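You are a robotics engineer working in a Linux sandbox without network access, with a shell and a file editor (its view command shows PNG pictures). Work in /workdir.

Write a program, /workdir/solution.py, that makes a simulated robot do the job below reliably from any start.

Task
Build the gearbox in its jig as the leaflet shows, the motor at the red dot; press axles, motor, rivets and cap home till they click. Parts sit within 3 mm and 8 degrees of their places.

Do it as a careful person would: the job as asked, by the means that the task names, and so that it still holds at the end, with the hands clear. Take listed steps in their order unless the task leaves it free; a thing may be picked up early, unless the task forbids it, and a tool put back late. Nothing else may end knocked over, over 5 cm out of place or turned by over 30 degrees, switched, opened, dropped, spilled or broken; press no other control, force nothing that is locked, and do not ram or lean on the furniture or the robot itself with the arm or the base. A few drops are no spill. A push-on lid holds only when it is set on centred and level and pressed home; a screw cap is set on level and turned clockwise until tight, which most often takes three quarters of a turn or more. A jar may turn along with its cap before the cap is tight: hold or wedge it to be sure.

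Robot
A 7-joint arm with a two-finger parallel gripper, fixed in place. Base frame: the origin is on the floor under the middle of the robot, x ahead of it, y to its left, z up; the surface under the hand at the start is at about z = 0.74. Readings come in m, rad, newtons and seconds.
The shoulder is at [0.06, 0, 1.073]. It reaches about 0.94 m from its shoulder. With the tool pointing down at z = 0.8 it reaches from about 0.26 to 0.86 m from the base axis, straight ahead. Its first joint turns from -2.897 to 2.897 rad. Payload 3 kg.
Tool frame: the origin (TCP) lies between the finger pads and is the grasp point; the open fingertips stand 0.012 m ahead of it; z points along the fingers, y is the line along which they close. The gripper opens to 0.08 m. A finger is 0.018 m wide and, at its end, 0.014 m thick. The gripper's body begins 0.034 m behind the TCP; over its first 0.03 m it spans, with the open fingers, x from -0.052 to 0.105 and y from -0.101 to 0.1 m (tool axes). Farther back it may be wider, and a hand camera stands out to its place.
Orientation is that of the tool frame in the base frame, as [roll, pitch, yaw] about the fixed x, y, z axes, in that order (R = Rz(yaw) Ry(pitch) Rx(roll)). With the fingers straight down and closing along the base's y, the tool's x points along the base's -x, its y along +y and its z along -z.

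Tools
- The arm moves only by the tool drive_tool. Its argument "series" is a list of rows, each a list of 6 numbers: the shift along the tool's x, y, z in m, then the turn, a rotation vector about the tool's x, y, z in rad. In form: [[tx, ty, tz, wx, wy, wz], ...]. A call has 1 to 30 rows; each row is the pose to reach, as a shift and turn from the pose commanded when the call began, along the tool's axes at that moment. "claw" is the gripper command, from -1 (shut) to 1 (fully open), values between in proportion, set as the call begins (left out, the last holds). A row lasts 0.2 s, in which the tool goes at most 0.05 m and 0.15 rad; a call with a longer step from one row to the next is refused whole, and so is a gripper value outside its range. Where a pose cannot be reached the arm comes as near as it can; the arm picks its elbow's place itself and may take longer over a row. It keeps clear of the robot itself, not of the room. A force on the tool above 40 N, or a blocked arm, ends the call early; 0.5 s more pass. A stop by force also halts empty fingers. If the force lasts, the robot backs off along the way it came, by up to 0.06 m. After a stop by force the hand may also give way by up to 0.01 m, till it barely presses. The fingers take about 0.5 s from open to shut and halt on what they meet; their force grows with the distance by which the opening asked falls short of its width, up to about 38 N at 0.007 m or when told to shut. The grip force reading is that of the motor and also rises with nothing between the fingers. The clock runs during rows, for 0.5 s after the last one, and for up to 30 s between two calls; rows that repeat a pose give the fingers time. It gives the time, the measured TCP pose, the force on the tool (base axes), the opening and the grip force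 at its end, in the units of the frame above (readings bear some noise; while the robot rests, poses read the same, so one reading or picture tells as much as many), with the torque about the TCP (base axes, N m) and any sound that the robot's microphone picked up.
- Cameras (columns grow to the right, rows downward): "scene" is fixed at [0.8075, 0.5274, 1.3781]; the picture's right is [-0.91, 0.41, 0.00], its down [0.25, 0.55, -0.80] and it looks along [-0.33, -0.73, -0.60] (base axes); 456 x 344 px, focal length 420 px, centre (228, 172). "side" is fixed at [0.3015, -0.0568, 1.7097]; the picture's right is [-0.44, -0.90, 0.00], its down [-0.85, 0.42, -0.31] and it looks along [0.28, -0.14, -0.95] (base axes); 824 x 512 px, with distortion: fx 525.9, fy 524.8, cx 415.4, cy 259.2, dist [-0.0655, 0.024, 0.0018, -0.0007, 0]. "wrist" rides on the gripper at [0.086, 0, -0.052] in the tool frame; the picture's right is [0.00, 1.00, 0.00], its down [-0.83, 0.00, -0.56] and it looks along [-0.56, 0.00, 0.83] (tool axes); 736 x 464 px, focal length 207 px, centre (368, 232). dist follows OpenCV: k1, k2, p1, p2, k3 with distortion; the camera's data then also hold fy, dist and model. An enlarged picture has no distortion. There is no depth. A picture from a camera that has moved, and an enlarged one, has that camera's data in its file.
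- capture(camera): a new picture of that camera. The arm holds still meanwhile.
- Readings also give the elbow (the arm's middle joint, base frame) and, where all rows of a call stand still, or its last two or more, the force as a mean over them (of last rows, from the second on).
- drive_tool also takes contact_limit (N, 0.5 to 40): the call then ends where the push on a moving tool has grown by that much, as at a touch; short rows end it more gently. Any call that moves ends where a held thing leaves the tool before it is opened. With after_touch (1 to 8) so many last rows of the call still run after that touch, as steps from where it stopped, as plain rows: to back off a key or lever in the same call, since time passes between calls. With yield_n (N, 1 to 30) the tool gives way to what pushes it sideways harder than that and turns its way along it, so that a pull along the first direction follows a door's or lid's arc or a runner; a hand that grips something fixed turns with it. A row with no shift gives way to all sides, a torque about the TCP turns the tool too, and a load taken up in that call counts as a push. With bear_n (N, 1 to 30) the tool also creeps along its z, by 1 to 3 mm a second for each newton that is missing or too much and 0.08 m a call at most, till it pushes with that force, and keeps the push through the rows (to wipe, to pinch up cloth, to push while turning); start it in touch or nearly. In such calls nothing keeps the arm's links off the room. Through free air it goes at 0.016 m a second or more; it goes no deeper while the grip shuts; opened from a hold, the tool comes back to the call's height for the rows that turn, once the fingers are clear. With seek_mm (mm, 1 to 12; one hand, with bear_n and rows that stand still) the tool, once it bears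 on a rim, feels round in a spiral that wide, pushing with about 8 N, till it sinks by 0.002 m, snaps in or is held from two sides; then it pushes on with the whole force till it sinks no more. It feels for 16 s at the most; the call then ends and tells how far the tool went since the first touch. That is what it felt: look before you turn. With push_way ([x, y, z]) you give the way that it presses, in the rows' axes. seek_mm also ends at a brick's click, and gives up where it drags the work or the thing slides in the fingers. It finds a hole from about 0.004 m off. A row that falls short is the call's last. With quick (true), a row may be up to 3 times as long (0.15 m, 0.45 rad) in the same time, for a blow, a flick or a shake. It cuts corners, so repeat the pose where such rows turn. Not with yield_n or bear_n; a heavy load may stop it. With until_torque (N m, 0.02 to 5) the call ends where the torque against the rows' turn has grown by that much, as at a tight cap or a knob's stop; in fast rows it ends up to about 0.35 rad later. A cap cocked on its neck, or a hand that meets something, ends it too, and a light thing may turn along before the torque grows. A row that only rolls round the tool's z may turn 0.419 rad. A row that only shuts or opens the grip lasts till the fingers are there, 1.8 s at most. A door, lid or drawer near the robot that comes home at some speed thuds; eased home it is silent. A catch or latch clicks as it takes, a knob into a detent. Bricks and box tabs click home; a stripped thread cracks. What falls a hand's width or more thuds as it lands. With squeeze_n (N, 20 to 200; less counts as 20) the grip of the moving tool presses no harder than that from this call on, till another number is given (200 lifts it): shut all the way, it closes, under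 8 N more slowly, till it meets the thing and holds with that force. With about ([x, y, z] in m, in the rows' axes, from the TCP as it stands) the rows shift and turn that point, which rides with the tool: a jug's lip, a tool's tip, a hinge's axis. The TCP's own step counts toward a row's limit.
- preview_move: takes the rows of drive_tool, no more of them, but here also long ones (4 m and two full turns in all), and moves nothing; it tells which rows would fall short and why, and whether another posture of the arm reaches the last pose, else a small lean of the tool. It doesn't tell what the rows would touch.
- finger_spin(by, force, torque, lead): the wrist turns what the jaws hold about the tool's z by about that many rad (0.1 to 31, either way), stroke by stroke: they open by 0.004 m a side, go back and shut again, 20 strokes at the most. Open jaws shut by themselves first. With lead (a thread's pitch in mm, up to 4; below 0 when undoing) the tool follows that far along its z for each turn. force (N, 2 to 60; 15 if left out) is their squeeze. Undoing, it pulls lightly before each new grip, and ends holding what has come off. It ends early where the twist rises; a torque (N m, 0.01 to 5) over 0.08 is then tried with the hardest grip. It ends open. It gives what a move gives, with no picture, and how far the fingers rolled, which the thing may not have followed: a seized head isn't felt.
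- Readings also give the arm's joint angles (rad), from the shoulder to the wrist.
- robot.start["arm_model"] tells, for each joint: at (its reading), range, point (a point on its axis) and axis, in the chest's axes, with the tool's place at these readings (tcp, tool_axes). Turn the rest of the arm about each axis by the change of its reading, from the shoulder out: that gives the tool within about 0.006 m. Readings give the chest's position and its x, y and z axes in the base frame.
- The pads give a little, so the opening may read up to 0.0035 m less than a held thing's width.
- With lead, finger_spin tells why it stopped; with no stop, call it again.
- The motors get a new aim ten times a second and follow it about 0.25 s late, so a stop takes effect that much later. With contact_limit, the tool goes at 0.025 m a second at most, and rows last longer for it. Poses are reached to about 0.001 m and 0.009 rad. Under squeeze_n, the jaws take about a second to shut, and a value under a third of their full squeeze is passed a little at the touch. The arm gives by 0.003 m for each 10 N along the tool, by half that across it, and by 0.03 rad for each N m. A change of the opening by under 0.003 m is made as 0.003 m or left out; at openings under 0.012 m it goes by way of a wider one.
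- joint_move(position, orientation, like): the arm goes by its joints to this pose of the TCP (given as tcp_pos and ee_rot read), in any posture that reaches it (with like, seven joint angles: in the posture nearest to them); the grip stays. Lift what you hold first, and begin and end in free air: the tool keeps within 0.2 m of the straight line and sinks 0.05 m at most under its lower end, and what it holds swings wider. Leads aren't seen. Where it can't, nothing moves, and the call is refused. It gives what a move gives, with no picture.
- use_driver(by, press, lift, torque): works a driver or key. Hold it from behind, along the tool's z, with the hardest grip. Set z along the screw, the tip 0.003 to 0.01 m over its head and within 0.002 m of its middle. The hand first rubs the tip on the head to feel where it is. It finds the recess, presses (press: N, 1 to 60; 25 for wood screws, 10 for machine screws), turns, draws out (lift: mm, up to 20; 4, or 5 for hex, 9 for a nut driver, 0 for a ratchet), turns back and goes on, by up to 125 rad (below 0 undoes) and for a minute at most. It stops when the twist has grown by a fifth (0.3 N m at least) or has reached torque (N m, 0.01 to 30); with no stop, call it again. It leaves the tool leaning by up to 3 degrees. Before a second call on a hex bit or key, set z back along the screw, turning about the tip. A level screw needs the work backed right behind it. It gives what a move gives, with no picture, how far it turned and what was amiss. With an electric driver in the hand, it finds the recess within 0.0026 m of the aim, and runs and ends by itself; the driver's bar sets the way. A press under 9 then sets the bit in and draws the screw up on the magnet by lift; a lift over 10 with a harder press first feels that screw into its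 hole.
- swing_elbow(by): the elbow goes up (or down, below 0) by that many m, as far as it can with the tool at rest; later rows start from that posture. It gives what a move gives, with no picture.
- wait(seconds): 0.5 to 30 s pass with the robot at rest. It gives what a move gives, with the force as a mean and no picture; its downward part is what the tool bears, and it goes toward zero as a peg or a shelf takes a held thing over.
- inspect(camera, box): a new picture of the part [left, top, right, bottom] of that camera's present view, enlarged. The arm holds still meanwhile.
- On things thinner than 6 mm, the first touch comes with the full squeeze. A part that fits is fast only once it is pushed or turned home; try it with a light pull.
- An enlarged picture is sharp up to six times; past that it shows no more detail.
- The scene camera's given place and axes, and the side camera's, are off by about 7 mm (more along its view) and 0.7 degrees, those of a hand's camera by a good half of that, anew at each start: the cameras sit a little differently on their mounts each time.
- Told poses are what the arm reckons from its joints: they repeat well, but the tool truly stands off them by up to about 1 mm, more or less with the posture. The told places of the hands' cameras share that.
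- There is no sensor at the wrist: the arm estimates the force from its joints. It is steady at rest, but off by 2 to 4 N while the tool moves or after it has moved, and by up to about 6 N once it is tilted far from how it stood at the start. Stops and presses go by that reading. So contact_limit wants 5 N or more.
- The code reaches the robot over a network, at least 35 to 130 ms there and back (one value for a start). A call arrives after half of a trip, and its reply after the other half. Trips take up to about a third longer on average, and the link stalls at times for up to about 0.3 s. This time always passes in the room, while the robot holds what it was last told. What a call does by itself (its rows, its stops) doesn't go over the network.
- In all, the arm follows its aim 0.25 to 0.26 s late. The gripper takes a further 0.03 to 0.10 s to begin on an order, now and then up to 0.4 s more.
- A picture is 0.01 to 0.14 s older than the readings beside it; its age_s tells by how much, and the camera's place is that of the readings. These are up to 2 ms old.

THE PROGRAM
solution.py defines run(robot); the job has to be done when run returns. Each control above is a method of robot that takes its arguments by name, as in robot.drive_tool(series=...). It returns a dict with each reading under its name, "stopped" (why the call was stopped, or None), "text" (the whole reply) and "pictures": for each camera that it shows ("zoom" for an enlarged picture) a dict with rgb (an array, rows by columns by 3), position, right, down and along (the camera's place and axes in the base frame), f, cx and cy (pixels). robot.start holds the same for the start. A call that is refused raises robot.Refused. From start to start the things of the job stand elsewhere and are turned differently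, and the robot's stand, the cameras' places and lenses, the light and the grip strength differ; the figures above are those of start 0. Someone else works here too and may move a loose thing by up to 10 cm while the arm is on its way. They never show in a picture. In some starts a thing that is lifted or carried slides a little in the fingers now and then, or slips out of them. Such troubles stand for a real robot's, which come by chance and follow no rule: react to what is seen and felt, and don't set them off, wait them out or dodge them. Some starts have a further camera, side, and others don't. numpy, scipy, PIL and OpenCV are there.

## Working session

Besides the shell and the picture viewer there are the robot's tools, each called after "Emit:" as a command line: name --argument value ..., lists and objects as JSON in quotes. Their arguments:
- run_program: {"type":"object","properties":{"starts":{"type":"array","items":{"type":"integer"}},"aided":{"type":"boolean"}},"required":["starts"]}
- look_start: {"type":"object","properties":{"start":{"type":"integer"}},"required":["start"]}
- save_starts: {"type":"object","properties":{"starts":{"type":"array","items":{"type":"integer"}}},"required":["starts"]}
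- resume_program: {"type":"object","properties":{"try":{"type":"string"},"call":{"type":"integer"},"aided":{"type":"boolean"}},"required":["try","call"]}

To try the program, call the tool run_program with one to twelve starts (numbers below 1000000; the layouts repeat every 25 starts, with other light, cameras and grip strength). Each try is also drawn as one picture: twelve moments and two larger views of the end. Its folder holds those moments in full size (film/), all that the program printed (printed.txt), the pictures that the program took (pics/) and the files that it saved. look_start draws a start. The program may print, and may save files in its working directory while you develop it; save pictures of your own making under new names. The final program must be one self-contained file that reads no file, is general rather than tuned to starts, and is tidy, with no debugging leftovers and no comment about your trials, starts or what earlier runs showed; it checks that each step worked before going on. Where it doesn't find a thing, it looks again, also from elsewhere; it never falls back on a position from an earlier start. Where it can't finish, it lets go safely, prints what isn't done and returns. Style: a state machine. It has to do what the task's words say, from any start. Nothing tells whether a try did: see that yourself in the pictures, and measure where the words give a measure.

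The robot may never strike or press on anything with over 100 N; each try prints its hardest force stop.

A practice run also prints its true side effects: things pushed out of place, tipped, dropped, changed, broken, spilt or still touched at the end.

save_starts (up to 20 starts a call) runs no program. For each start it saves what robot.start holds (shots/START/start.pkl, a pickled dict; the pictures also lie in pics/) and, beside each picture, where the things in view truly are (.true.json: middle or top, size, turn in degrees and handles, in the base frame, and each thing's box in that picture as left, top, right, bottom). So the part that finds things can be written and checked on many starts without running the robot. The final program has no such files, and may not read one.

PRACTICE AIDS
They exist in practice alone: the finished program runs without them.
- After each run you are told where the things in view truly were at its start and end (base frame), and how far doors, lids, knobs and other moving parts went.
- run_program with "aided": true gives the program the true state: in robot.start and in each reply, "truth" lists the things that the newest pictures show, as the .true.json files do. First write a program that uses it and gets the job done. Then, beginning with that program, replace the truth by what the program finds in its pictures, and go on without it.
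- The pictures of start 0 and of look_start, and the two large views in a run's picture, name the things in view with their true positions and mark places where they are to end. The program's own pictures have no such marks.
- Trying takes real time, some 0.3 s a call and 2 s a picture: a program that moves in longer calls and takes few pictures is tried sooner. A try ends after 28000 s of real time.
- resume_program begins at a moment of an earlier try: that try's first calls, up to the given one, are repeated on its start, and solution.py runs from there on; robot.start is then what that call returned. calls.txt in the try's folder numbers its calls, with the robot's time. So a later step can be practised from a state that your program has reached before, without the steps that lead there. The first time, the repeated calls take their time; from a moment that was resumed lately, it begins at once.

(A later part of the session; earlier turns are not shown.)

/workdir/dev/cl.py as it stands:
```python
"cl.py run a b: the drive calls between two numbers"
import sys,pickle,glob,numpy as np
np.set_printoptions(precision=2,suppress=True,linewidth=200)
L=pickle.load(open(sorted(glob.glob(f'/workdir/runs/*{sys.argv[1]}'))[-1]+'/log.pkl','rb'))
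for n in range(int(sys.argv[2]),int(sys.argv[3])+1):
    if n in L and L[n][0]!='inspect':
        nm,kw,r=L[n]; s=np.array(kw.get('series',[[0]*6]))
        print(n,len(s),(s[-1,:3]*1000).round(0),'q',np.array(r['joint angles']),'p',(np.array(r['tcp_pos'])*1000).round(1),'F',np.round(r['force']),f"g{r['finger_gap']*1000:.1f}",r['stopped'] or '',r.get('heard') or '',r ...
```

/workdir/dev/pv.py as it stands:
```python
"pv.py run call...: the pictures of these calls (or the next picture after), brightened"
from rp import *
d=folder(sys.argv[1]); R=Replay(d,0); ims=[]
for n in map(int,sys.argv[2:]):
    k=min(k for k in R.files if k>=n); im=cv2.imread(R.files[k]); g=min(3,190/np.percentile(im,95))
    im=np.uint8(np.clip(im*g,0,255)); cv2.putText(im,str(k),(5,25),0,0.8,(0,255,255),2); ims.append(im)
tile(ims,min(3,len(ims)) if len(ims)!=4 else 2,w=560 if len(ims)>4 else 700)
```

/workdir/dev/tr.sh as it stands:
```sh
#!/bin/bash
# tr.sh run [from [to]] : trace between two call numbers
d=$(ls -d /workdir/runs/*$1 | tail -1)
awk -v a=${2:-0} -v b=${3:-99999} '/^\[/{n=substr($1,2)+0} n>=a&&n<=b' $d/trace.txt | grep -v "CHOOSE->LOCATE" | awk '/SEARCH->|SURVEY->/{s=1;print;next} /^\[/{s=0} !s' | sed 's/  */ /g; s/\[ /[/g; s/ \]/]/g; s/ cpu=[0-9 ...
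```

```bash
cd /workdir && W=200 dev/tr.sh 034_start24 20 45 | head -30; python dev/cl.py 034_start24 30 42 | cut -c1-230; echo; python dev/an.py 034_start1 | cut -c1-600;  W=180 dev/tr.sh 034_start1 20 200 | grep -v "^ fit\|^ hand" | head -80
```

```text
[22] CHOOSE->VERIFY rivet b=[39.41 -3.42 5.55] t0 t=29
[22] VERIFY->CHOOSE rivet b=[40.06 0.3 11.13] t90 t=61
 identify rivet score=0.61 d=[3.72 -0.65 5.58] tilt=90
[26] LOCATE->PLAN case b=[-135.15 -229.5 17.41] t0 t=69
 fit case met=0.83 d=[0.02 -0.54 -0.3] r=[-1.01 -0.54 -0.07]
 fit case met=0.68 d=[-0.28 0.25 0.67] r=[0.67 0.36 0.13]
[30] PLAN->PICK case b=[-135.15 -229.5 17.41] t0 goal=seat cost=0.2 w=54.0 rough=False tilt 0->0 lift=0.0 mid=[1. -0. -2.43] t=69
[30] PICK->CARRY case b=[-135.15 -229.5 17.41] t0 gap=53.5 t=87
 fit case met=0.79 d=[-0.34 0.41 -0.05] r=[0.26 0.02 -0.07]
[36] CARRY->SEARCH case b=[-135.15 -229.5 17.41] t0 t=90
 #37 [] row 7: the held thing left th p=[584.5 -104. 781.8] F=[2. 1. 3.] 
[38] SEARCH->CHOOSE case b=[-135.15 -229.5 17.41] t0 axle[-126 -58 23]; axle[-90 -58 22]; axle[-54 -58 22]; axle[-18 -58 22]; plate[77 -136 11]; output gear[24 55 29].90; white gear[-76 55 18].77; whi
31 14 [ 16. -71.  86.] q [-1.03  0.41  0.53  2.45 -0.56  0.39 -0.84] p [ 491.5 -190.6  798.4] F [2. 1. 2.] g60.2   
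33 3 [-0.  0. 10.] q [-1.    0.44  0.5   2.44 -0.58  0.37 -0.81] p [ 492.8 -190.3  788.7] F [ 1. -1. -0.] g60.2   
34 18 [ 0.  0. 34.] q [-0.95  0.53  0.41  2.4  -0.7   0.32 -0.73] p [ 491.9 -190.9  754.7] F [ 3. -1.  2.] g60.2   
35 1 [0. 0. 0.] q [-0.95  0.53  0.41  2.4  -0.7   0.32 -0.72] p [ 491.8 -190.9  754.7] F [ 3. -1.  3.] g53.5   
36 6 [ -0.   0. -35.] q [-1.03  0.44  0.52  2.44 -0.6   0.38 -0.81] p [ 491.5 -190.9  789.7] F [ 2. -2. -2.] g53.5   
37 12 [-190.    1.   12.] q [-0.85  0.61  0.59  2.21 -0.7   0.5  -1.03] p [ 584.5 -104.   781.8] F [2. 1. 3.] g2.0 stopped in row 7: the held thing left the tool; the commanded pose is now the measured one  
38 6 [ -0.  -0. -30.] q [-0.9   0.54  0.65  2.23 -0.63  0.55 -1.08] p [ 584.3 -104.5  810.9] F [ 1. -2. -1.] g2.0   
39 14 [ -10.  185. -130.] q [-0.86 -0.5   0.8   2.82  0.53  0.76 -0.54] p [407.4 -51.  940. ] F [ 2. -2. -1.] g2.0   
41 8 [-149.   -1.   -0.] q [-1.17  0.11  1.06  2.38 -0.14  0.72 -0.  ] p [556.4 -51.  939.5] F [ 1. -2.  0.] g2.0   

== 034_start1 
30 case: L30(.73 t0) seat0.1,0/0 
49 axle: L49(.62 t0) seat0.0,0/0 P14 * L71(.60 t0) seat0.0,0/0 P13 * L96(.61 t0) seat0.0,0/0 P15 * L118(.59 t0) seat0.0,0/0 CARRY128>SEARCH SEARCH130 L148(.54 t90) aside14.6,20/20 CARRY161>SEARCH SEARCH162 SEARCH180 L213(.44 t26) holder5.2,0/26 pick217>LOCATE[met=0.00 gap=8.6] L219(.26 t26)>CHOOSE L224(.21 t0)>CHOOSE L228(.21 t0)>SEARCH SEARCH233 L252(.32 t90)>CHOOSE L256(.36 t90)>CHOOSE L261(.28 t90)>CHOOSE L266(.44 t90)>SEARCH SEARCH271 L289(.40 t88) noplan L293(.29 t88)>CHOOSE L298(.23 t0)>CHOOSE L303(.39 t10) aside17.8,9/9 pick307>LOCATE[met=0.15 gap=16.4] L309(.51 t93) noplan L313(.57 t85
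[22] CHOOSE->VERIFY rivet b=[-146.53 -90.26 5.59] t0 t=28
[22] VERIFY->CHOOSE rivet b=[-146.97 -92.67 6.15] t51 t=60
 identify rivet score=0.81 d=[-2.01 -1.39 0.55] tilt=51
[26] CHOOSE->VERIFY yellow sleeve b=[-70.51 -32.47 12.49] t0 t=60
[26] VERIFY->CHOOSE yellow sleeve b=[-70.25 -32.14 12.29] t0 t=65
 identify yellow sleeve score=0.73 d=[0.42 0.05 -0.2] tilt=0
[30] LOCATE->PLAN case b=[-78.6 -265.33 17.54] t0 t=72
[34] PLAN->PICK case b=[-78.6 -265.33 17.54] t0 goal=seat cost=0.1 w=54.0 rough=False tilt 0->0 lift=0.0 mid=[0.99 0. -2.47] t=72
[34] PICK->CARRY case b=[-78.6 -265.33 17.54] t0 gap=53.4 t=88
[40] CARRY->ALIGN case b=[-78.6 -265.33 17.54] t0 t=92
[41] ALIGN->INSERT case b=[-275.25 -100.04 41.2] t0 seat[0.45 15.88 0.53] t=94
 register met=0.85 d=[0.35 0.36 0.06] r=0.14
[44] INSERT->RELEASE case b=[-275.25 -100.04 41.2] t0 seat[0.45 15.88 0.53] t=97
[45] RELEASE->CHECK case b=[-274.77 -99.73 26.07] t0 seat[0.66 0.75 0.17] t=100
[47] CHECK->CHOOSE case b=[-274.93 -100.36 25.32] t0 seat[0. 0. 0.] t=100
 register met=0.87 d=[0.45 0.18 0.06] r=0.05
[49] LOCATE->PLAN axle b=[-126.08 -58.3 22.91] t0 t=106
 identify axle score=0.62 d=[-0.26 -0.15 0.41] tilt=0
[53] PLAN->PICK axle b=[-126.08 -58.3 22.91] t0 goal=seat cost=0.0 w=3.0 rough=False tilt 0->0 lift=0.0 mid=[-0. -0. 17.5] t=106
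[53] PICK->CARRY axle b=[-126.08 -58.3 22.91] t0 gap=2.0 t=120
[59] CARRY->ALIGN axle b=[-126.08 -58.3 22.91] t0 t=124
[60] ALIGN->INSERT axle b=[-304.96 -100.48 44.45] t0 seat[0.07 15.64 0.35] t=126
 register met=0.75 d=[-0.07 -0.24 0.12] r=0.15
[63] INSERT->PRESS axle b=[-304.96 -100.48 44.45] t0 seat[0.07 15.64 0.35] t=129
[64] PRESS->RELEASE axle b=[-304.96 -100.48 44.45] t0 seat[0.07 15.64 0.35] t=132
 #65 [] p=[419.4 529.4 787.] F=[0. -2. 10.] 
 #66 [] snap p=[419.5 529.5 785.9] F=[0. -1. 14.] 
[67] RELEASE->CHECK axle b=[-304.77 -99.86 28.65] t0 seat[0.58 -0.16 0.41] t=135
[69] CHECK->CHOOSE axle b=[-304.93 -100.42 28.81] t0 seat[0. 0. 0.] t=135
 register met=0.78 d=[-0.29 -0.14 0.11] r=-0.00
[71] LOCATE->PLAN axle b=[-89.94 -58.36 22.79] t0 t=140
 identify axle score=0.60 d=[-0.21 -0.3 0.29] tilt=0
[75] PLAN->PICK axle b=[-89.94 -58.36 22.79] t0 goal=seat cost=0.0 w=3.0 rough=False tilt 0->0 lift=0.0 mid=[-0. 0. 15.5] t=140
[75] PICK->CARRY axle b=[-89.94 -58.36 22.79] t0 gap=2.3 t=155
[81] CARRY->ALIGN axle b=[-89.94 -58.36 22.79] t0 t=159
[82] ALIGN->INSERT axle b=[-281.02 -99.96 49.24] t0 seat[0.42 20.42 0.37] t=161
 register met=0.73 d=[-0.14 -0.29 0.] r=-0.01
[85] INSERT->PRESS axle b=[-281.02 -99.96 49.24] t0 seat[0.42 20.42 0.37] t=167
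 #86 ['contact_limit=7'] row 8: the force on the tool p=[436.2 512.5 791.9] F=[-0. -0. -0.] 
[89] PRESS->RELEASE axle b=[-281.02 -99.96 49.24] t0 seat[0.42 20.42 0.37] t=171
 #90 [] p=[436.2 512.6 784.8] F=[-1. -2. 10.] 
 #91 [] snap p=[436. 513.1 783.5] F=[-1. -1. 13.] 
[92] RELEASE->CHECK axle b=[-281.5 -99.87 28.63] t0 seat[0.76 -0.19 0.13] t=174
[94] CHECK->CHOOSE axle b=[-280.93 -100.38 28.81] t0 seat[0. 0. 0.] t=174
 register met=0.75 d=[0.06 -0.56 0.21] r=0.12
[96] LOCATE->PLAN axle b=[-54.12 -58.43 23.08] t0 t=180
 identify axle score=0.61 d=[-0.39 -0.21 0.58] tilt=0
[100] PLAN->PICK axle b=[-54.12 -58.43 23.08] t0 goal=seat cost=0.0 w=3.0 rough=False tilt 0->0 lift=0.0 mid=[0. 0. 15.5] t=180
[100] PICK->CARRY axle b=[-54.12 -58.43 23.08] t0 gap=2.3 t=194
[106] CARRY->ALIGN axle b=[-54.12 -58.43 23.08] t0 t=198
[107] ALIGN->INSERT axle b=[-256.96 -100.17 52.3] t0 seat[0.17 23.48 0.3] t=200
 register met=0.72 d=[0.09 -0.62 0.33] r=0.09
[110] INSERT->PRESS axle b=[-256.96 -100.17 52.3] t0 seat[0.17 23.48 0.3] t=204
[111] PRESS->RELEASE axle b=[-256.96 -100.17 52.3] t0 seat[0.17 23.48 0.3] t=208
 #112 [] p=[452.8 496.1 784.9] F=[-2. -2. 10.] 
 #113 [] snap p=[453. 496.2 783.2] F=[-2. -0. 15.] 
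[114] RELEASE->CHECK axle b=[-256.99 -99.78 28.62] t0 seat[0.55 -0.19 0.32] t=211
[116] CHECK->CHOOSE axle b=[-256.93 -100.33 28.82] t0 seat[0. 0. 0.] t=211
 register met=0.73 d=[0.15 -0.79 0.24] r=0.06
[118] LOCATE->PLAN axle b=[-17.95 -58.2 22.8] t0 t=217
 identify axle score=0.59 d=[-0.11 -0.18 0.3] tilt=0
[122] PLAN->PICK axle b=[-17.95 -58.2 22.8] t0 goal=seat cost=0.0 w=3.0 rough=False tilt 0->0 lift=0.0 mid=[-0. 0. 17.5] t=217
[122] PICK->CARRY axle b=[-17.95 -58.2 22.8] t0 gap=2.3 t=231
[128] CARRY->SEARCH axle b=[-17.95 -58.2 22.8] t0 t=234
 #129 [] row 3: the held thing left th p=[621.8 382.2 802.9] F=[-1. -1. -1.] 
[130] SEARCH->CHOOSE axle b=[-17.95 -58.2 22.8] t0 plate[144 -137 11]; output gear[25 55 29].91; white gear[-125 55 18].76; white gear[-76 55 20].74; white gear[-25 56 18].69; roll
[148] LOCATE->PLAN axle b=[-236.17 -125.87 21.69] t90 t=270
 register met=0.86 d=[-0.24 -0.03 0.38] r=0.12
 identify axle score=0.54 d=[7.14 -7.68 -0.55] tilt=90
[152] PLAN->PICK axle b=[-236.17 -125.87 21.69] t90 goal=aside cost=14.6 w=10.9 rough=True tilt 20->20 lift=11.5 mid=[-5.97 0. 9.31] t=270
[152] PICK->CARRY axle b=[-236.17 -125.87 21.69] t90 gap=2.3 t=293
[161] CARRY->SEARCH axle b=[-236.17 -125.87 21.69] t90 t=295
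[162] SEARCH->CHOOSE axle b=[-236.17 -125.87 21.69] t90 plate[144 -137 11]; output gear[25 55 29].91; white gear[-125 55 18].76; white gear[-76 55 20].74; white gear[-25 56 18].69;
[180] CHOOSE->SEARCH axle b=[-236.17 -125.87 21.69] t90 t=319
[180] SEARCH->CHOOSE axle b=[-236.17 -125.87 21.69] t90 plate[144 -137 11]; output gear[25 55 29].91; white gear[-125 55 18].76; white gear[-76 55 20].74; white gear[-25 56 18].69;
```

View /workdir/runs/034_start1/film.png

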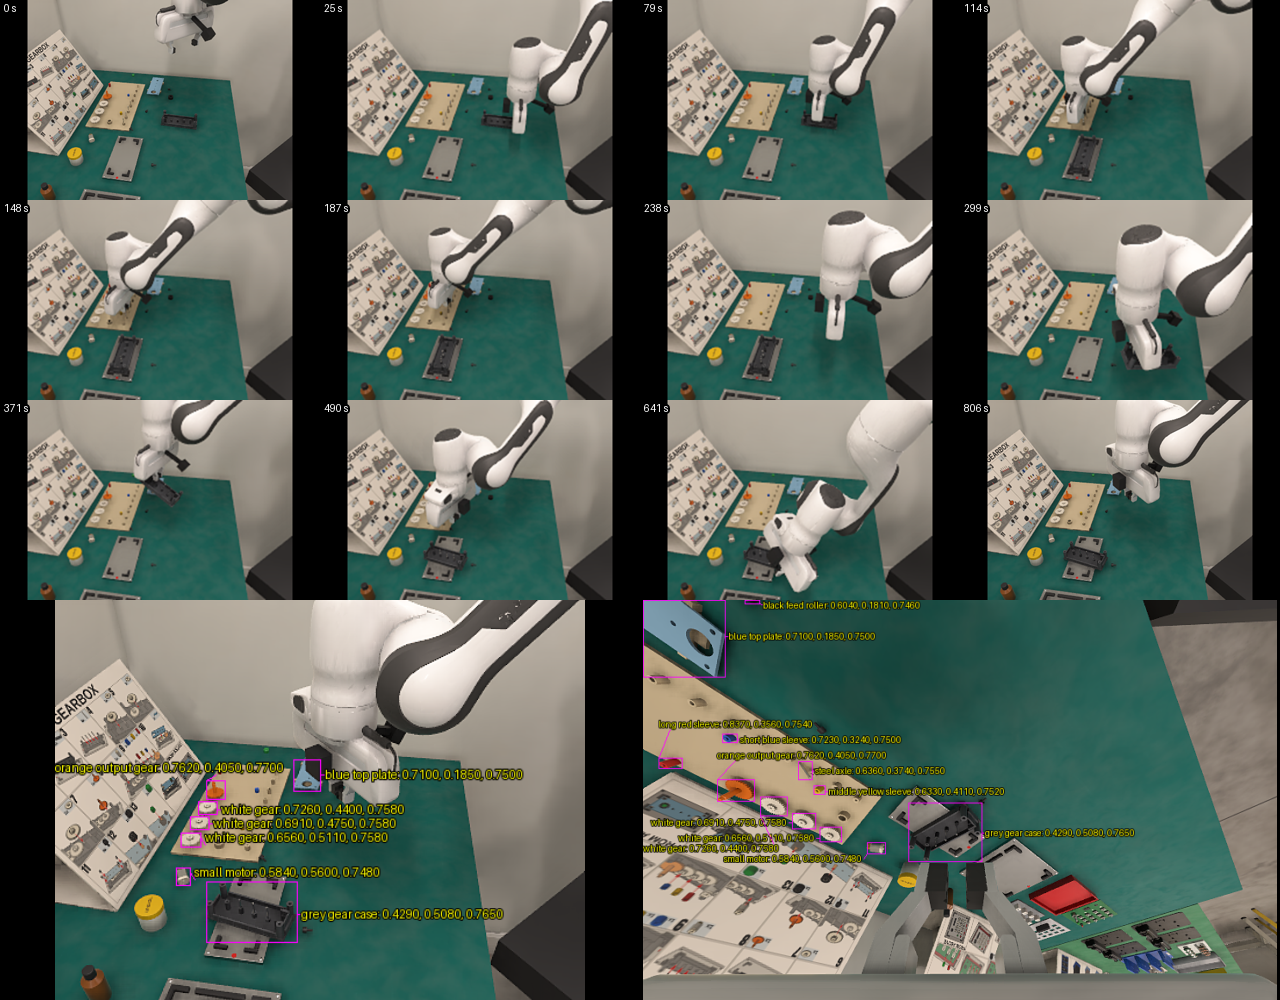

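```bash
cd /workdir && python dev/cl.py 034_start1 126 163 | cut -c1-200; cd dev; python pv.py 034_start1 149 151 154 142 143 144
```

```text
126 8 [-0. -0. 15.] q [ 0.44  0.84  0.12  1.59 -0.13  0.72  0.1 ] p [652.3 355.5 779.5] F [-2. -0.  1.] g9.4   
127 1 [0. 0. 0.] q [ 0.44  0.84  0.12  1.59 -0.13  0.72  0.1 ] p [652.3 355.5 779.7] F [-2. -0.  1.] g2.3   
128 6 [ -0.   0. -35.] q [ 0.43  0.77  0.13  1.62 -0.13  0.76  0.09] p [652.1 354.8 814.6] F [-0. -2. -2.] g2.3   
129 14 [ 96. 197.   1.] q [ 0.46  0.77  0.16  1.67 -0.18  0.72 -0.01] p [621.8 382.2 802.9] F [-1. -1. -1.] g0.0 stopped in row 3: the held thing left the tool; the commanded pose is now the measured 
130 6 [ -0.  -0. -30.] q [ 0.45  0.71  0.17  1.68 -0.17  0.77 -0.01] p [621.4 382.2 833.2] F [-0. -0. -2.] g0.0   
131 15 [ 268.  210. -108.] q [ 0.64 -0.15  0.39  2.62  0.08  0.67  0.19] p [281.  366.3 939.3] F [0. 0. 0.] g0.0   
133 8 [-150.   -0.    0.] q [ 0.61  0.27  0.36  2.11 -0.12  0.79  0.26] p [387.8 473.3 938.9] F [-1. -1.  1.] g0.0   
135 8 [-149.   -1.   -1.] q [ 0.7   0.69  0.3   1.43 -0.22  1.05  0.25] p [492.4 578.  939.3] F [-1. -2. -0.] g0.0   
137 9 [   1. -180.   -1.] q [ 0.48  0.67  0.26  1.46 -0.19  1.04  0.  ] p [618.7 450.4 941. ] F [ 0.  0. -0.] g0.0   
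139 9 [  -3. -180.    1.] q [ 0.3   0.83  0.21  1.18 -0.17  1.15 -0.26] p [747.2 323.6 939.5] F [ 0.  0. -0.] g0.0   
141 8 [150.  -0.  -1.] q [ 0.14  0.37  0.23  1.93 -0.11  0.85 -0.35] p [640.9 218.2 940.5] F [-0.  0. -1.] g0.0   
143 9 [  1. 180.  -0.] q [ 0.33  0.24  0.33  2.13 -0.11  0.78 -0.06] p [513.4 344.9 941.2] F [ 0. -1.  0.] g0.0   
145 11 [ 149. -180.   -0.] q [ 0.06  0.02  0.17  2.41 -0.01  0.71 -0.55] p [535.  112.2 941.1] F [ 1.  0. -1.] g0.0   
147 9 [ -1. 179.   1.] q [ 0.25 -0.16  0.36  2.62  0.1   0.68 -0.26] p [408.8 238.9 940.6] F [ 1. -1. -0.] g0.0   
149 15 [-144.  124.   99.] q [ 0.59  0.42  0.27  2.17 -0.2   0.57  1.7 ] p [422.  428.9 841.6] F [-0.  0.  1.] g0.0   
151 7 [ 0. 90. -0.] q [ 0.64  0.63  0.25  1.81 -0.22  0.73  1.69] p [478.8 498.3 841.1] F [-0. -1. -0.] g0.0   
153 9 [  2. -47.  45.] q [0.35 0.7  0.47 1.93 0.05 0.68 1.22] p [447.7 463.5 796.7] F [ 0. -1.  1.] g17.2   
155 4 [-3. -1. 10.] q [0.36 0.72 0.47 1.93 0.05 0.66 1.22] p [447.2 462.9 787.5] F [ 0. -1.  1.] g17.2   
156 8 [-5. -0. 14.] q [0.36 0.76 0.46 1.91 0.04 0.65 1.2 ] p [446.9 462.7 771. ] F [ 2. -1.  1.] g17.2   
157 4 [-1. -1.  2.] q [0.36 0.76 0.46 1.92 0.04 0.64 1.2 ] p [446.4 462.  769.9] F [ 2. -1.  1.] g17.2   
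158 4 [-1. -0.  2.] q [0.36 0.76 0.46 1.92 0.04 0.64 1.2 ] p [446.2 462.  767.9] F [ 1. -1.  2.] g16.8   
159 2 [ 0.  1. -1.] q [0.37 0.76 0.46 1.91 0.04 0.64 1.2 ] p [446.7 462.8 769. ] F [ 1. -1.  1.] g16.8   
160 1 [0. 0. 0.] q [0.37 0.76 0.46 1.91 0.05 0.64 1.22] p [448.  464.  769.7] F [4. 4. 1.] g6.2   
161 6 [ 12.   0. -33.] q [0.33 0.69 0.5  1.93 0.05 0.7  1.23] p [446.3 462.4 803.7] F [ 1. -1. -0.] g2.3   
162 6 [ 10.  -0. -28.] q [0.32 0.63 0.52 1.94 0.07 0.75 1.23] p [446.6 462.6 833.6] F [ 1. -2. -2.] g2.3   
163 20 [ 197. -102.  -40.] q [ 0.24  0.07  0.94  2.4  -0.09  0.7   0.02] p [247.5 458.4 939.2] F [ 0. -0. -1.] g2.3   
```

View /workdir/m.png

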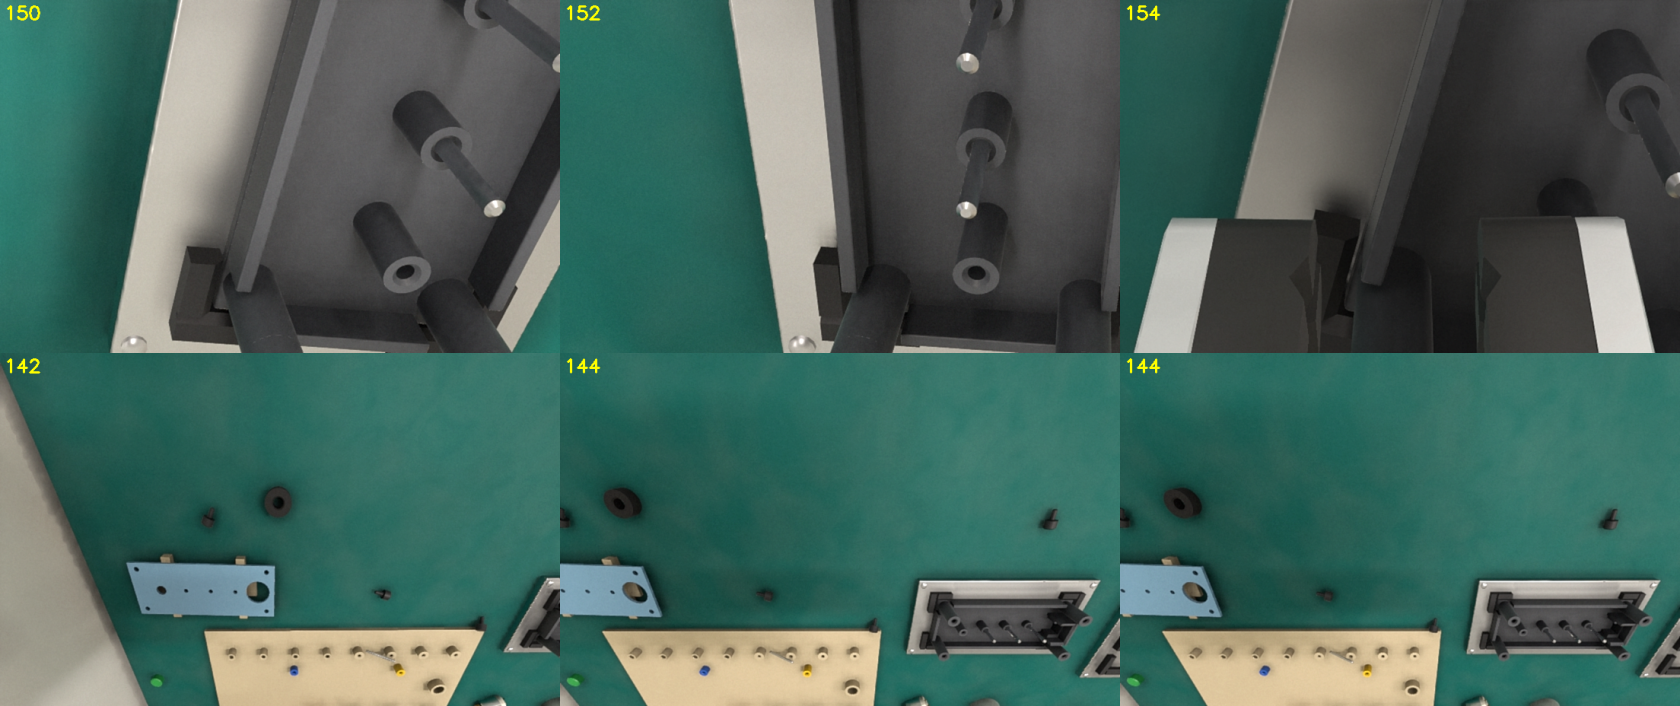

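View /workdir/runs/034_start24/film.png

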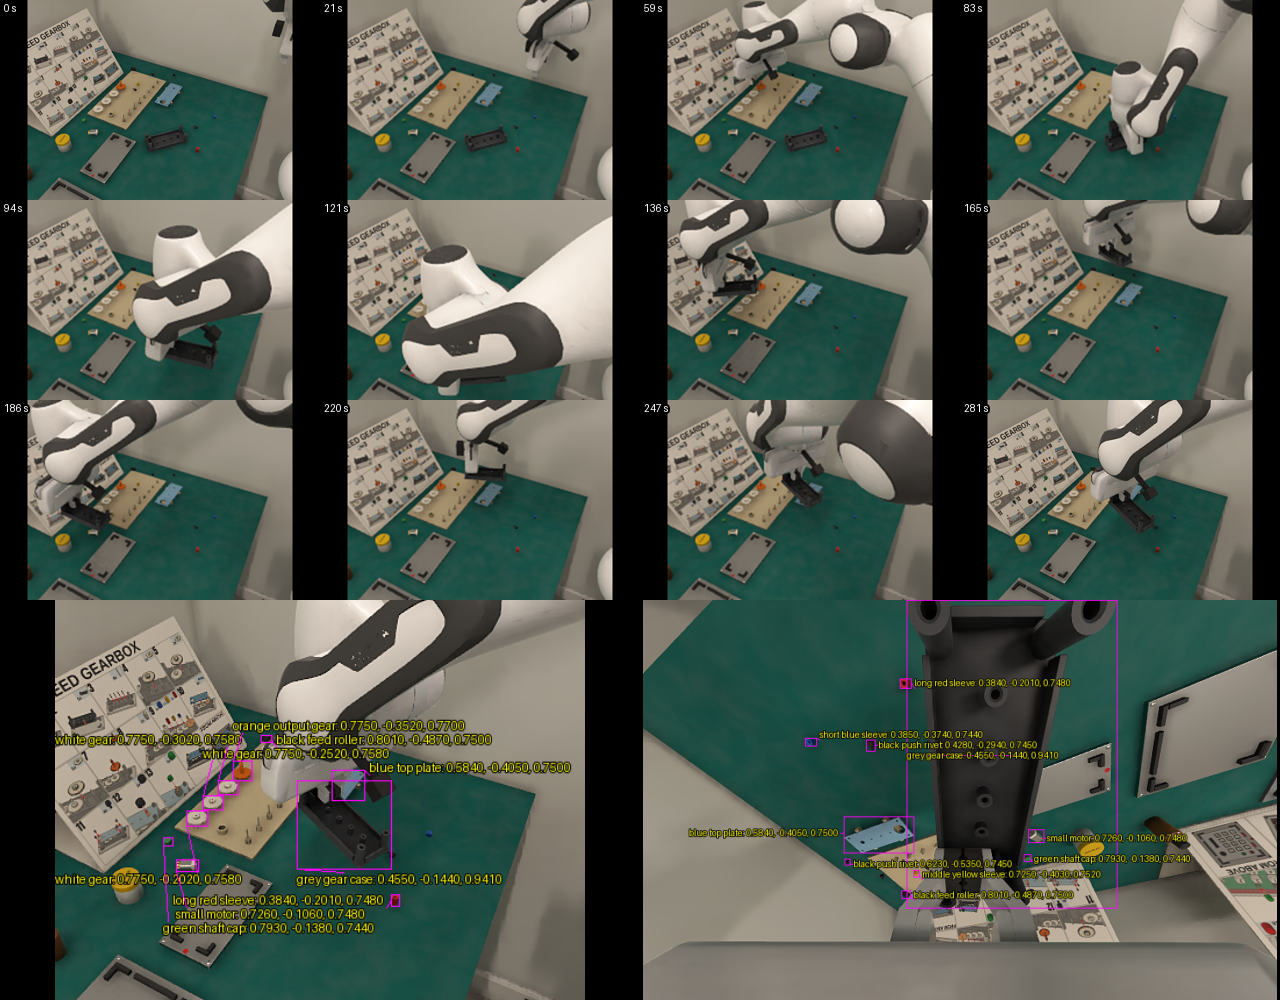

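```bash
cd /workdir && sed -n 118,310p src/h_find.py; cat dev/t32.py dev/t29.py
```

```text
# ---------------------------------------------------------------- finding small parts

PATCH = 96


def evidence(view, colours, others, centre=None):
    """1 where a view shows the colours and -1 where not; 0 where other things explain either."""
    blocks = [pair for thing in others for pair in zip(thing.blocks, thing.kind.shape.colours)]
    blocks.sort(key=lambda pair: pair[0][:, 2].max())
    alike = view.covered([block for block, _ in blocks], 2, [bool(set(shown) & set(colours)) for _, shown in blocks])
    before = [block for block, _ in blocks if centre is not None and block[:, 2].max() > centre[2] - 3 * MM
              and np.linalg.norm((block - view.eye)[:, :2], axis=1).min() < distance(centre[:2], view.eye[:2])]
    hand = view.covered([apply(T, block) for shape, T in view.hand if shape is FINGER for block in shape.blocks], 2)
    mask = view.mask(*colours)
    return (mask * view.weight * ~alike - (1 - mask) * ~view.covered(before)) * ~hand


class Patch:
    """A small square of a view round a place, in which poses of a part are scored by its colours and edges."""

    def __init__(self, view, kind, centre, reach, others):
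        self.view, self.kind, self.centre = view, kind, centre
        self.cell = (2 * (kind.radius + reach) + 6 * MM) / PATCH
        self.scale = (centre - view.eye) @ view.pose[:3, 2] / (view.f * self.cell)
        self.origin = view.project(centre) - PATCH / 2 / self.scale
        self.paints = sorted(set(kind.shape.colours) - {MIRROR}) + [MIRROR]
        layers = []
        for colours in self.paints[:-1]:
            shown = self.cut(evidence(view, colours, others, centre))
            layers += [shown, np.maximum(shown, 0)]
        level = np.log(self.cut(view.light, cv2.BORDER_REPLICATE) + 0.004)
        dx, dy = (cv2.Sobel(level, -1, *order) / 8 for order in ((1, 0), (0, 1)))
        power = (dx ** 2 + dy ** 2).sum(2)
        weight = 1 / (power + 0.002 + 4 * np.percentile(power, 30))
        layers += [cv2.GaussianBlur(part.sum(2) * weight, (0, 0), 0.8) for part in (dx ** 2 - dy ** 2, 2 * dx * dy)]
        self.layers = np.array(layers, np.float32)
        self.spectra = fft.rfft2(self.layers)

    def cut(self, image, border=cv2.BORDER_CONSTANT):
        if self.scale < 0.7:
            image = cv2.blur(image, (2 * int(0.5 / self.scale) + 1,) * 2)
        warp = np.column_stack([np.eye(2), -self.origin]) * self.scale
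        return cv2.warpAffine(image, warp, (PATCH, PATCH), borderMode=border)

    def pixels(self, points):
        return (self.view.project(points) - self.origin) * self.scale

    def kernels(self, T):
        shape = self.kind.shape
        drawn = np.zeros((PATCH, PATCH), np.uint8)
        blocks = [(apply(T, block), colours) for block, colours in zip(shape.blocks, shape.colours)]
        for block, colours in sorted(blocks, key=lambda b: -distance(b[0].mean(0), self.view.eye)):
            fill_hull(drawn, self.pixels(block), 1 + self.paints.index(colours))
        if self.kind.glint and abs(T[2, 2]) < 0.75:
            x, half, *ends = self.kind.glint
            streak = [at(pose(T[:3, 3], frame_along(T[:3, 2], EZ)), x, side * half, z) for side in SIDES for z in ends]
            fill_hull(drawn, self.pixels(streak), 1 + self.paints.index(("pale",)))
        weights = np.array([(drawn == i).sum() for i in range(1, len(self.paints))]) ** 0.5
        kernels = []
        for i, weight in enumerate(weights):
            inside = (drawn == i + 1).astype(np.uint8)
            rim = (cv2.dilate(inside, disc(3 * MM / self.cell)) - inside) * (drawn != len(self.paints))
            share = weight / max(weights.sum(), 1)
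            kernels += [inside * share / max(inside.sum(), 1), rim * -0.8 * share / max(rim.sum(), 1)]
        _, pixels, normals = seen_edges(self.view, shape, T, hand=False)
        cells = np.round((pixels - self.origin) * self.scale).astype(int).clip(0, PATCH - 1) @ (1, PATCH)
        for part in (normals[:, 0] ** 2 - normals[:, 1] ** 2, 2 * normals[:, 0] * normals[:, 1]):
            kernels.append(np.bincount(cells, part, PATCH ** 2).reshape(PATCH, PATCH) / (len(cells) + 1))
        return np.array(kernels, np.float32)

    def colour_score(self, T):
        return float((self.kernels(T) * self.layers)[:-2].sum())

    def shifts(self, points):
        """For places of the part's middle, the indices into what scores() gives."""
        return np.round(self.pixels(points) - PATCH / 2).astype(int) % PATCH @ (1, PATCH)

    def scores(self, T):
        return fft.irfft2((self.spectra * fft.rfft2(self.kernels(T)).conj()).sum(0), (PATCH, PATCH)).ravel()


def attitudes(kind, leaning):
    """Turns in which a part may rest, each with a penalty for being unusual."""
    for tilt in np.arange(0, 91 if kind.flips or kind.shelf and not leaning else 181, 22.5 if leaning else 90):
        count = max(round((16 if tilt != 90 else 48 if kind is AXLE else 24) * math.sin(tilt * DEG)), 1 if kind.round else 12)
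        rolls = (0, 30, 90, 150) if leaning and not kind.round and 0 < tilt < 180 else (0,)
        for turn, roll in itertools.product(np.arange(count) * 2 * math.pi / count, rolls):
            if turn < math.pi or not (kind.flips and tilt == 90):
                yield rot(EZ * turn) @ rot(EY * tilt * DEG) @ rot(EZ * roll * DEG), 0.04 * ((tilt % 90 != 0) + (roll != 0) + (tilt > 100))


def about_middle(kind, middle, R):
    return pose(middle - R[:, 2] * kind.height / 2 * MM, R)


def neighbours(kind, T):
    """Poses near to one, which a fit may have taken for it."""
    middle, axes = at(T, z=kind.height / 2), frame_along(T[:3, 2], -EZ)
    for side, axis in itertools.product(SIDES, axes.T):
        yield moved(T, side * axis * 2.5 * MM)
    turns = [axes[:, 0] * 15, axes[:, 1] * 20] + [axes[:, 2] * roll for roll in (18, 40, 80) if not kind.round]
    for side, turn in itertools.product(SIDES, turns):
        yield about_middle(kind, middle, rot(side * turn * DEG) @ T[:3, :3])


def identify(kind, centre, views, others, floor, expected=None, close=True):
    """How a small part rests near a place: a score up to 1, and its pose."""
    reach = 12 * MM + 0.4 * kind.radius if close else 6 * MM + 0.7 * kind.radius
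    others = [thing for thing in others if thing.kind.length or thing.kind is BOARD or thing.kind is JIG
              or distance(thing.middle, centre) < 0.1]
    patches = [Patch(view, kind, centre, reach, others) for view in views]
    steps = np.arange(-reach, reach, patches[0].cell * 1.5)
    places = centre + np.stack(np.meshgrid(steps, steps, steps), -1).reshape(-1, 3)
    places = places[np.linalg.norm(places - centre, axis=1) < reach]
    shifts = [patch.shifts(places) for patch in patches]
    guesses = []
    for R, penalty in attitudes(kind, close):
        T = about_middle(kind, centre, R)
        score = sum(patch.scores(T)[index] for patch, index in zip(patches, shifts)) / len(patches) - penalty
        score -= places[:, 2] < centre[2] + floor - apply(T, kind.shape.corners)[:, 2].min() - 3 * MM
        guesses.append((score.max(), about_middle(kind, places[score.argmax()], R)))
    guesses.sort(key=lambda guess: -guess[0])
    if not close:
        return guesses[0][0] / 1.6, guesses[0][1]
    starts = [] if expected is None else [expected]
    for _, T in guesses:
        if all(angle_between(T[:3, 2], other[:3, 2]) > 20 * DEG or other is expected for other in starts):
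            starts.append(T)
    solids = [thing.solid for thing in others]

    def fitted(T, lean=12.0, bonus=0.0):
        T, met = fit_pose(views, kind, T, (2, 2, 2, lean, lean, 12), (1.2, 0.8, 0.5, 0.35, 0.25), solids)
        return 0.6 * met + 0.4 * np.mean([patch.colour_score(T) for patch in patches]) + bonus, T

    best, before = max(map(fitted, starts[:4]), key=first), 0.0
    if best[0] < 0.75:
        best = max(best, *map(fitted, starts[4:10]), key=first)
    while max(before + 0.015, 0.3) < best[0] < 0.75:
        before, best = best[0], max(best, *map(fitted, neighbours(kind, best[1])), key=first)
    plumb = settled(kind, best[1], 15)
    return max(best, fitted(plumb, 0.01, 0.02), key=first) if abs(plumb[2, 2]) > 0.9999 else best


def likely_places(kind, views, board, others, levels, count):
    """The places where the views agree best on a part's colours."""
    colours = kind.shape.colours[0]
    masks = [evidence(view, colours, others).clip(0) for view in views]
    pinions = [evidence(view, kind.shape.colours[-1], others).clip(0) for view in views if kind is MOTOR]
    size = {AXLE: 1.5, GEAR: 12, OUTPUT: 12}.get(kind, 0.3 * min(kind.width, kind.height))
    maps = []
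    for z in levels:
        share = shares(views, masks, grid(board, *FIELD, 1.5, z))
        score = cv2.GaussianBlur(share ** 2, (0, 0), size / 1.5) - 0.8 * cv2.GaussianBlur(share, (0, 0), kind.radius / MM)
        if pinions:
            brass = shares(views, pinions, grid(board, *FIELD, 1.5, z))
            score = np.maximum(score, cv2.GaussianBlur(brass ** 2, (0, 0), 1.5) - cv2.GaussianBlur(brass, (0, 0), 8))
        maps.append(score)
    best, level = np.max(maps, 0), np.argmax(maps, 0)
    for _ in range(count):
        row, column = np.unravel_index(best.argmax(), best.shape)
        if best[row, column] < 0.05:
            return
        yield at(board, FIELD[0][0] + 1.5 * column, FIELD[1][0] + 1.5 * row, levels[level[row, column]])
        cv2.circle(best, (int(column), int(row)), round(kind.radius / MM / 1.5) + 1, 0, -1)


def nearest_views(views, point, count):
    shown = [view for view in views if view.holds(view.project(point), 15)]
    return sorted(shown, key=lambda view: distance(view.eye, point))[:count]


def find_parts(kind, count, views, board, others, levels, doubted):
    """The likeliest parts of a small kind in views of the whole field, best first; doubted places count for less."""
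    found = []
    for place in likely_places(kind, views, board, others, levels, 2 * count + 8):
        near = nearest_views(views, place, 3)
        if near:
            score, T = identify(kind, place, near, others, board[2, 3], close=False)
            middle = at(T, z=kind.height / 2)
            doubts = (len(near) < 2) + sum(distance(middle, other) < kind.radius + 4 * MM for other in doubted)
            covered = any(other.kind.width and other.hides(middle[None], middle + EZ)[0] for other in others)
            axis = apply(T, np.outer(np.linspace(0, kind.height * MM, 7), EZ))[None]
            weight = np.mean([sample(view.weight, view.project(axis)) for view in near])
            if score > 0.15 and not covered:
                found.append(Thing(kind, T, min(score, 0.99) * weight * 0.55 ** doubts))
    chosen = []
    for part in sorted(found, key=lambda part: -part.score):
        if all(distance(part.middle, other.middle) > 1.1 * kind.radius for other in chosen):
            chosen.append(part)
    return chosen
from t30 import *
sol._quiet[0]=1
def stock(run,n=None,mislaid=()):
    job,first=survey(run); b=job.bench
    if n: job,vs=survey(run,n); b=job.bench
    else: vs=first
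    job.first_views=first; job.mislaid=set(mislaid); t=time.time()
    job.take_stock(vs,(2, 7, 12, 18, 25, 33, 41, 50) if n else (5,11,17,25))
    f=lambda p:f"{np.round(apply(inv(b.board.pose), p.middle) / MM).astype(int)}".replace('  ',' ')
    print(run,n,f'{time.time()-t:.0f}s',' '.join(f"{p.kind.name[:3]}{f(p) if p.score<.5 or p.kind in (MOTOR,AXLE) else ''}{p.score:.2f}" for p in b.loose if p.score<1),'| spare',' '.join(f'{k.name[:3]}{f(v[0]) if k in (MOTOR,AXLE) else ""}{v[0].score:.2f}' for k,v in b.spares.items() if v))
    return job,vs
if __name__=='__main__':
    for s in (0,1,2,5,8,11): stock(f'020_start{s}')
    job,vs=stock('020_start1',140,[AXLE])
    tile([np.uint8(v.rgb[:,:,::-1]*np.where(v.unchanged(o,job.bench.floor+.008),.4,1)[...,None]) for v,o in list(zip(vs,job.first_views))[2:6]],2)
from dims import *
def locates(pattern,kinds):
    for d in sorted(glob.glob('/workdir/runs/'+pattern)):
        run=os.path.basename(d)
        for l in open(d+'/trace.txt'):
            m=re.match(r'\[(\d+)\] LOCATE->\w+ (.*?) b=',l)
            if m and any(k in m[2] for k in kinds):
                job,st,robot=at_call(run,int(m[1]),'LOCATE'); ks=pics_after(robot,robot.n,2)
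                if len(ks)==2: yield run,int(m[1]),job,[view_at(job,robot,k) for k in ks]
if __name__=='__main__':
    ims=[]
    for run,n,job,vs in locates(sys.argv[1],sys.argv[2:]):
        p=job.part; t=time.time(); sol._quiet[0]+=1; sc,T=ib(p.kind,p.middle,vs,job.bench.things(p),job.bench.floor,p.pose); sol._quiet[0]-=1
        print(run,n,f'{sc:.2f} tilt {tilt_of(T)/DEG:.0f} yz {T[2,1]:.2f} low {(apply(T,p.kind.shape.corners)[:,2].min()-job.bench.floor)/MM:.1f} {time.time()-t:.1f}s')
        v=vs[0]; im=draw(v,p.kind,T,sc,[],''); c=v.project(at(T,z=p.kind.height/2)); r=int(v.f*1.25*p.kind.radius/distance(v.eye,p.middle))
        im=cv2.resize(cv2.getRectSubPix(im,(2*r,2*r),tuple(map(float,c))),(320,320)); cv2.putText(im,f'{run[9:]}:{n} {sc:.2f}',(5,20),0,0.6,(0,255,255),2); ims.append(im)
    tile(ims,5)
```

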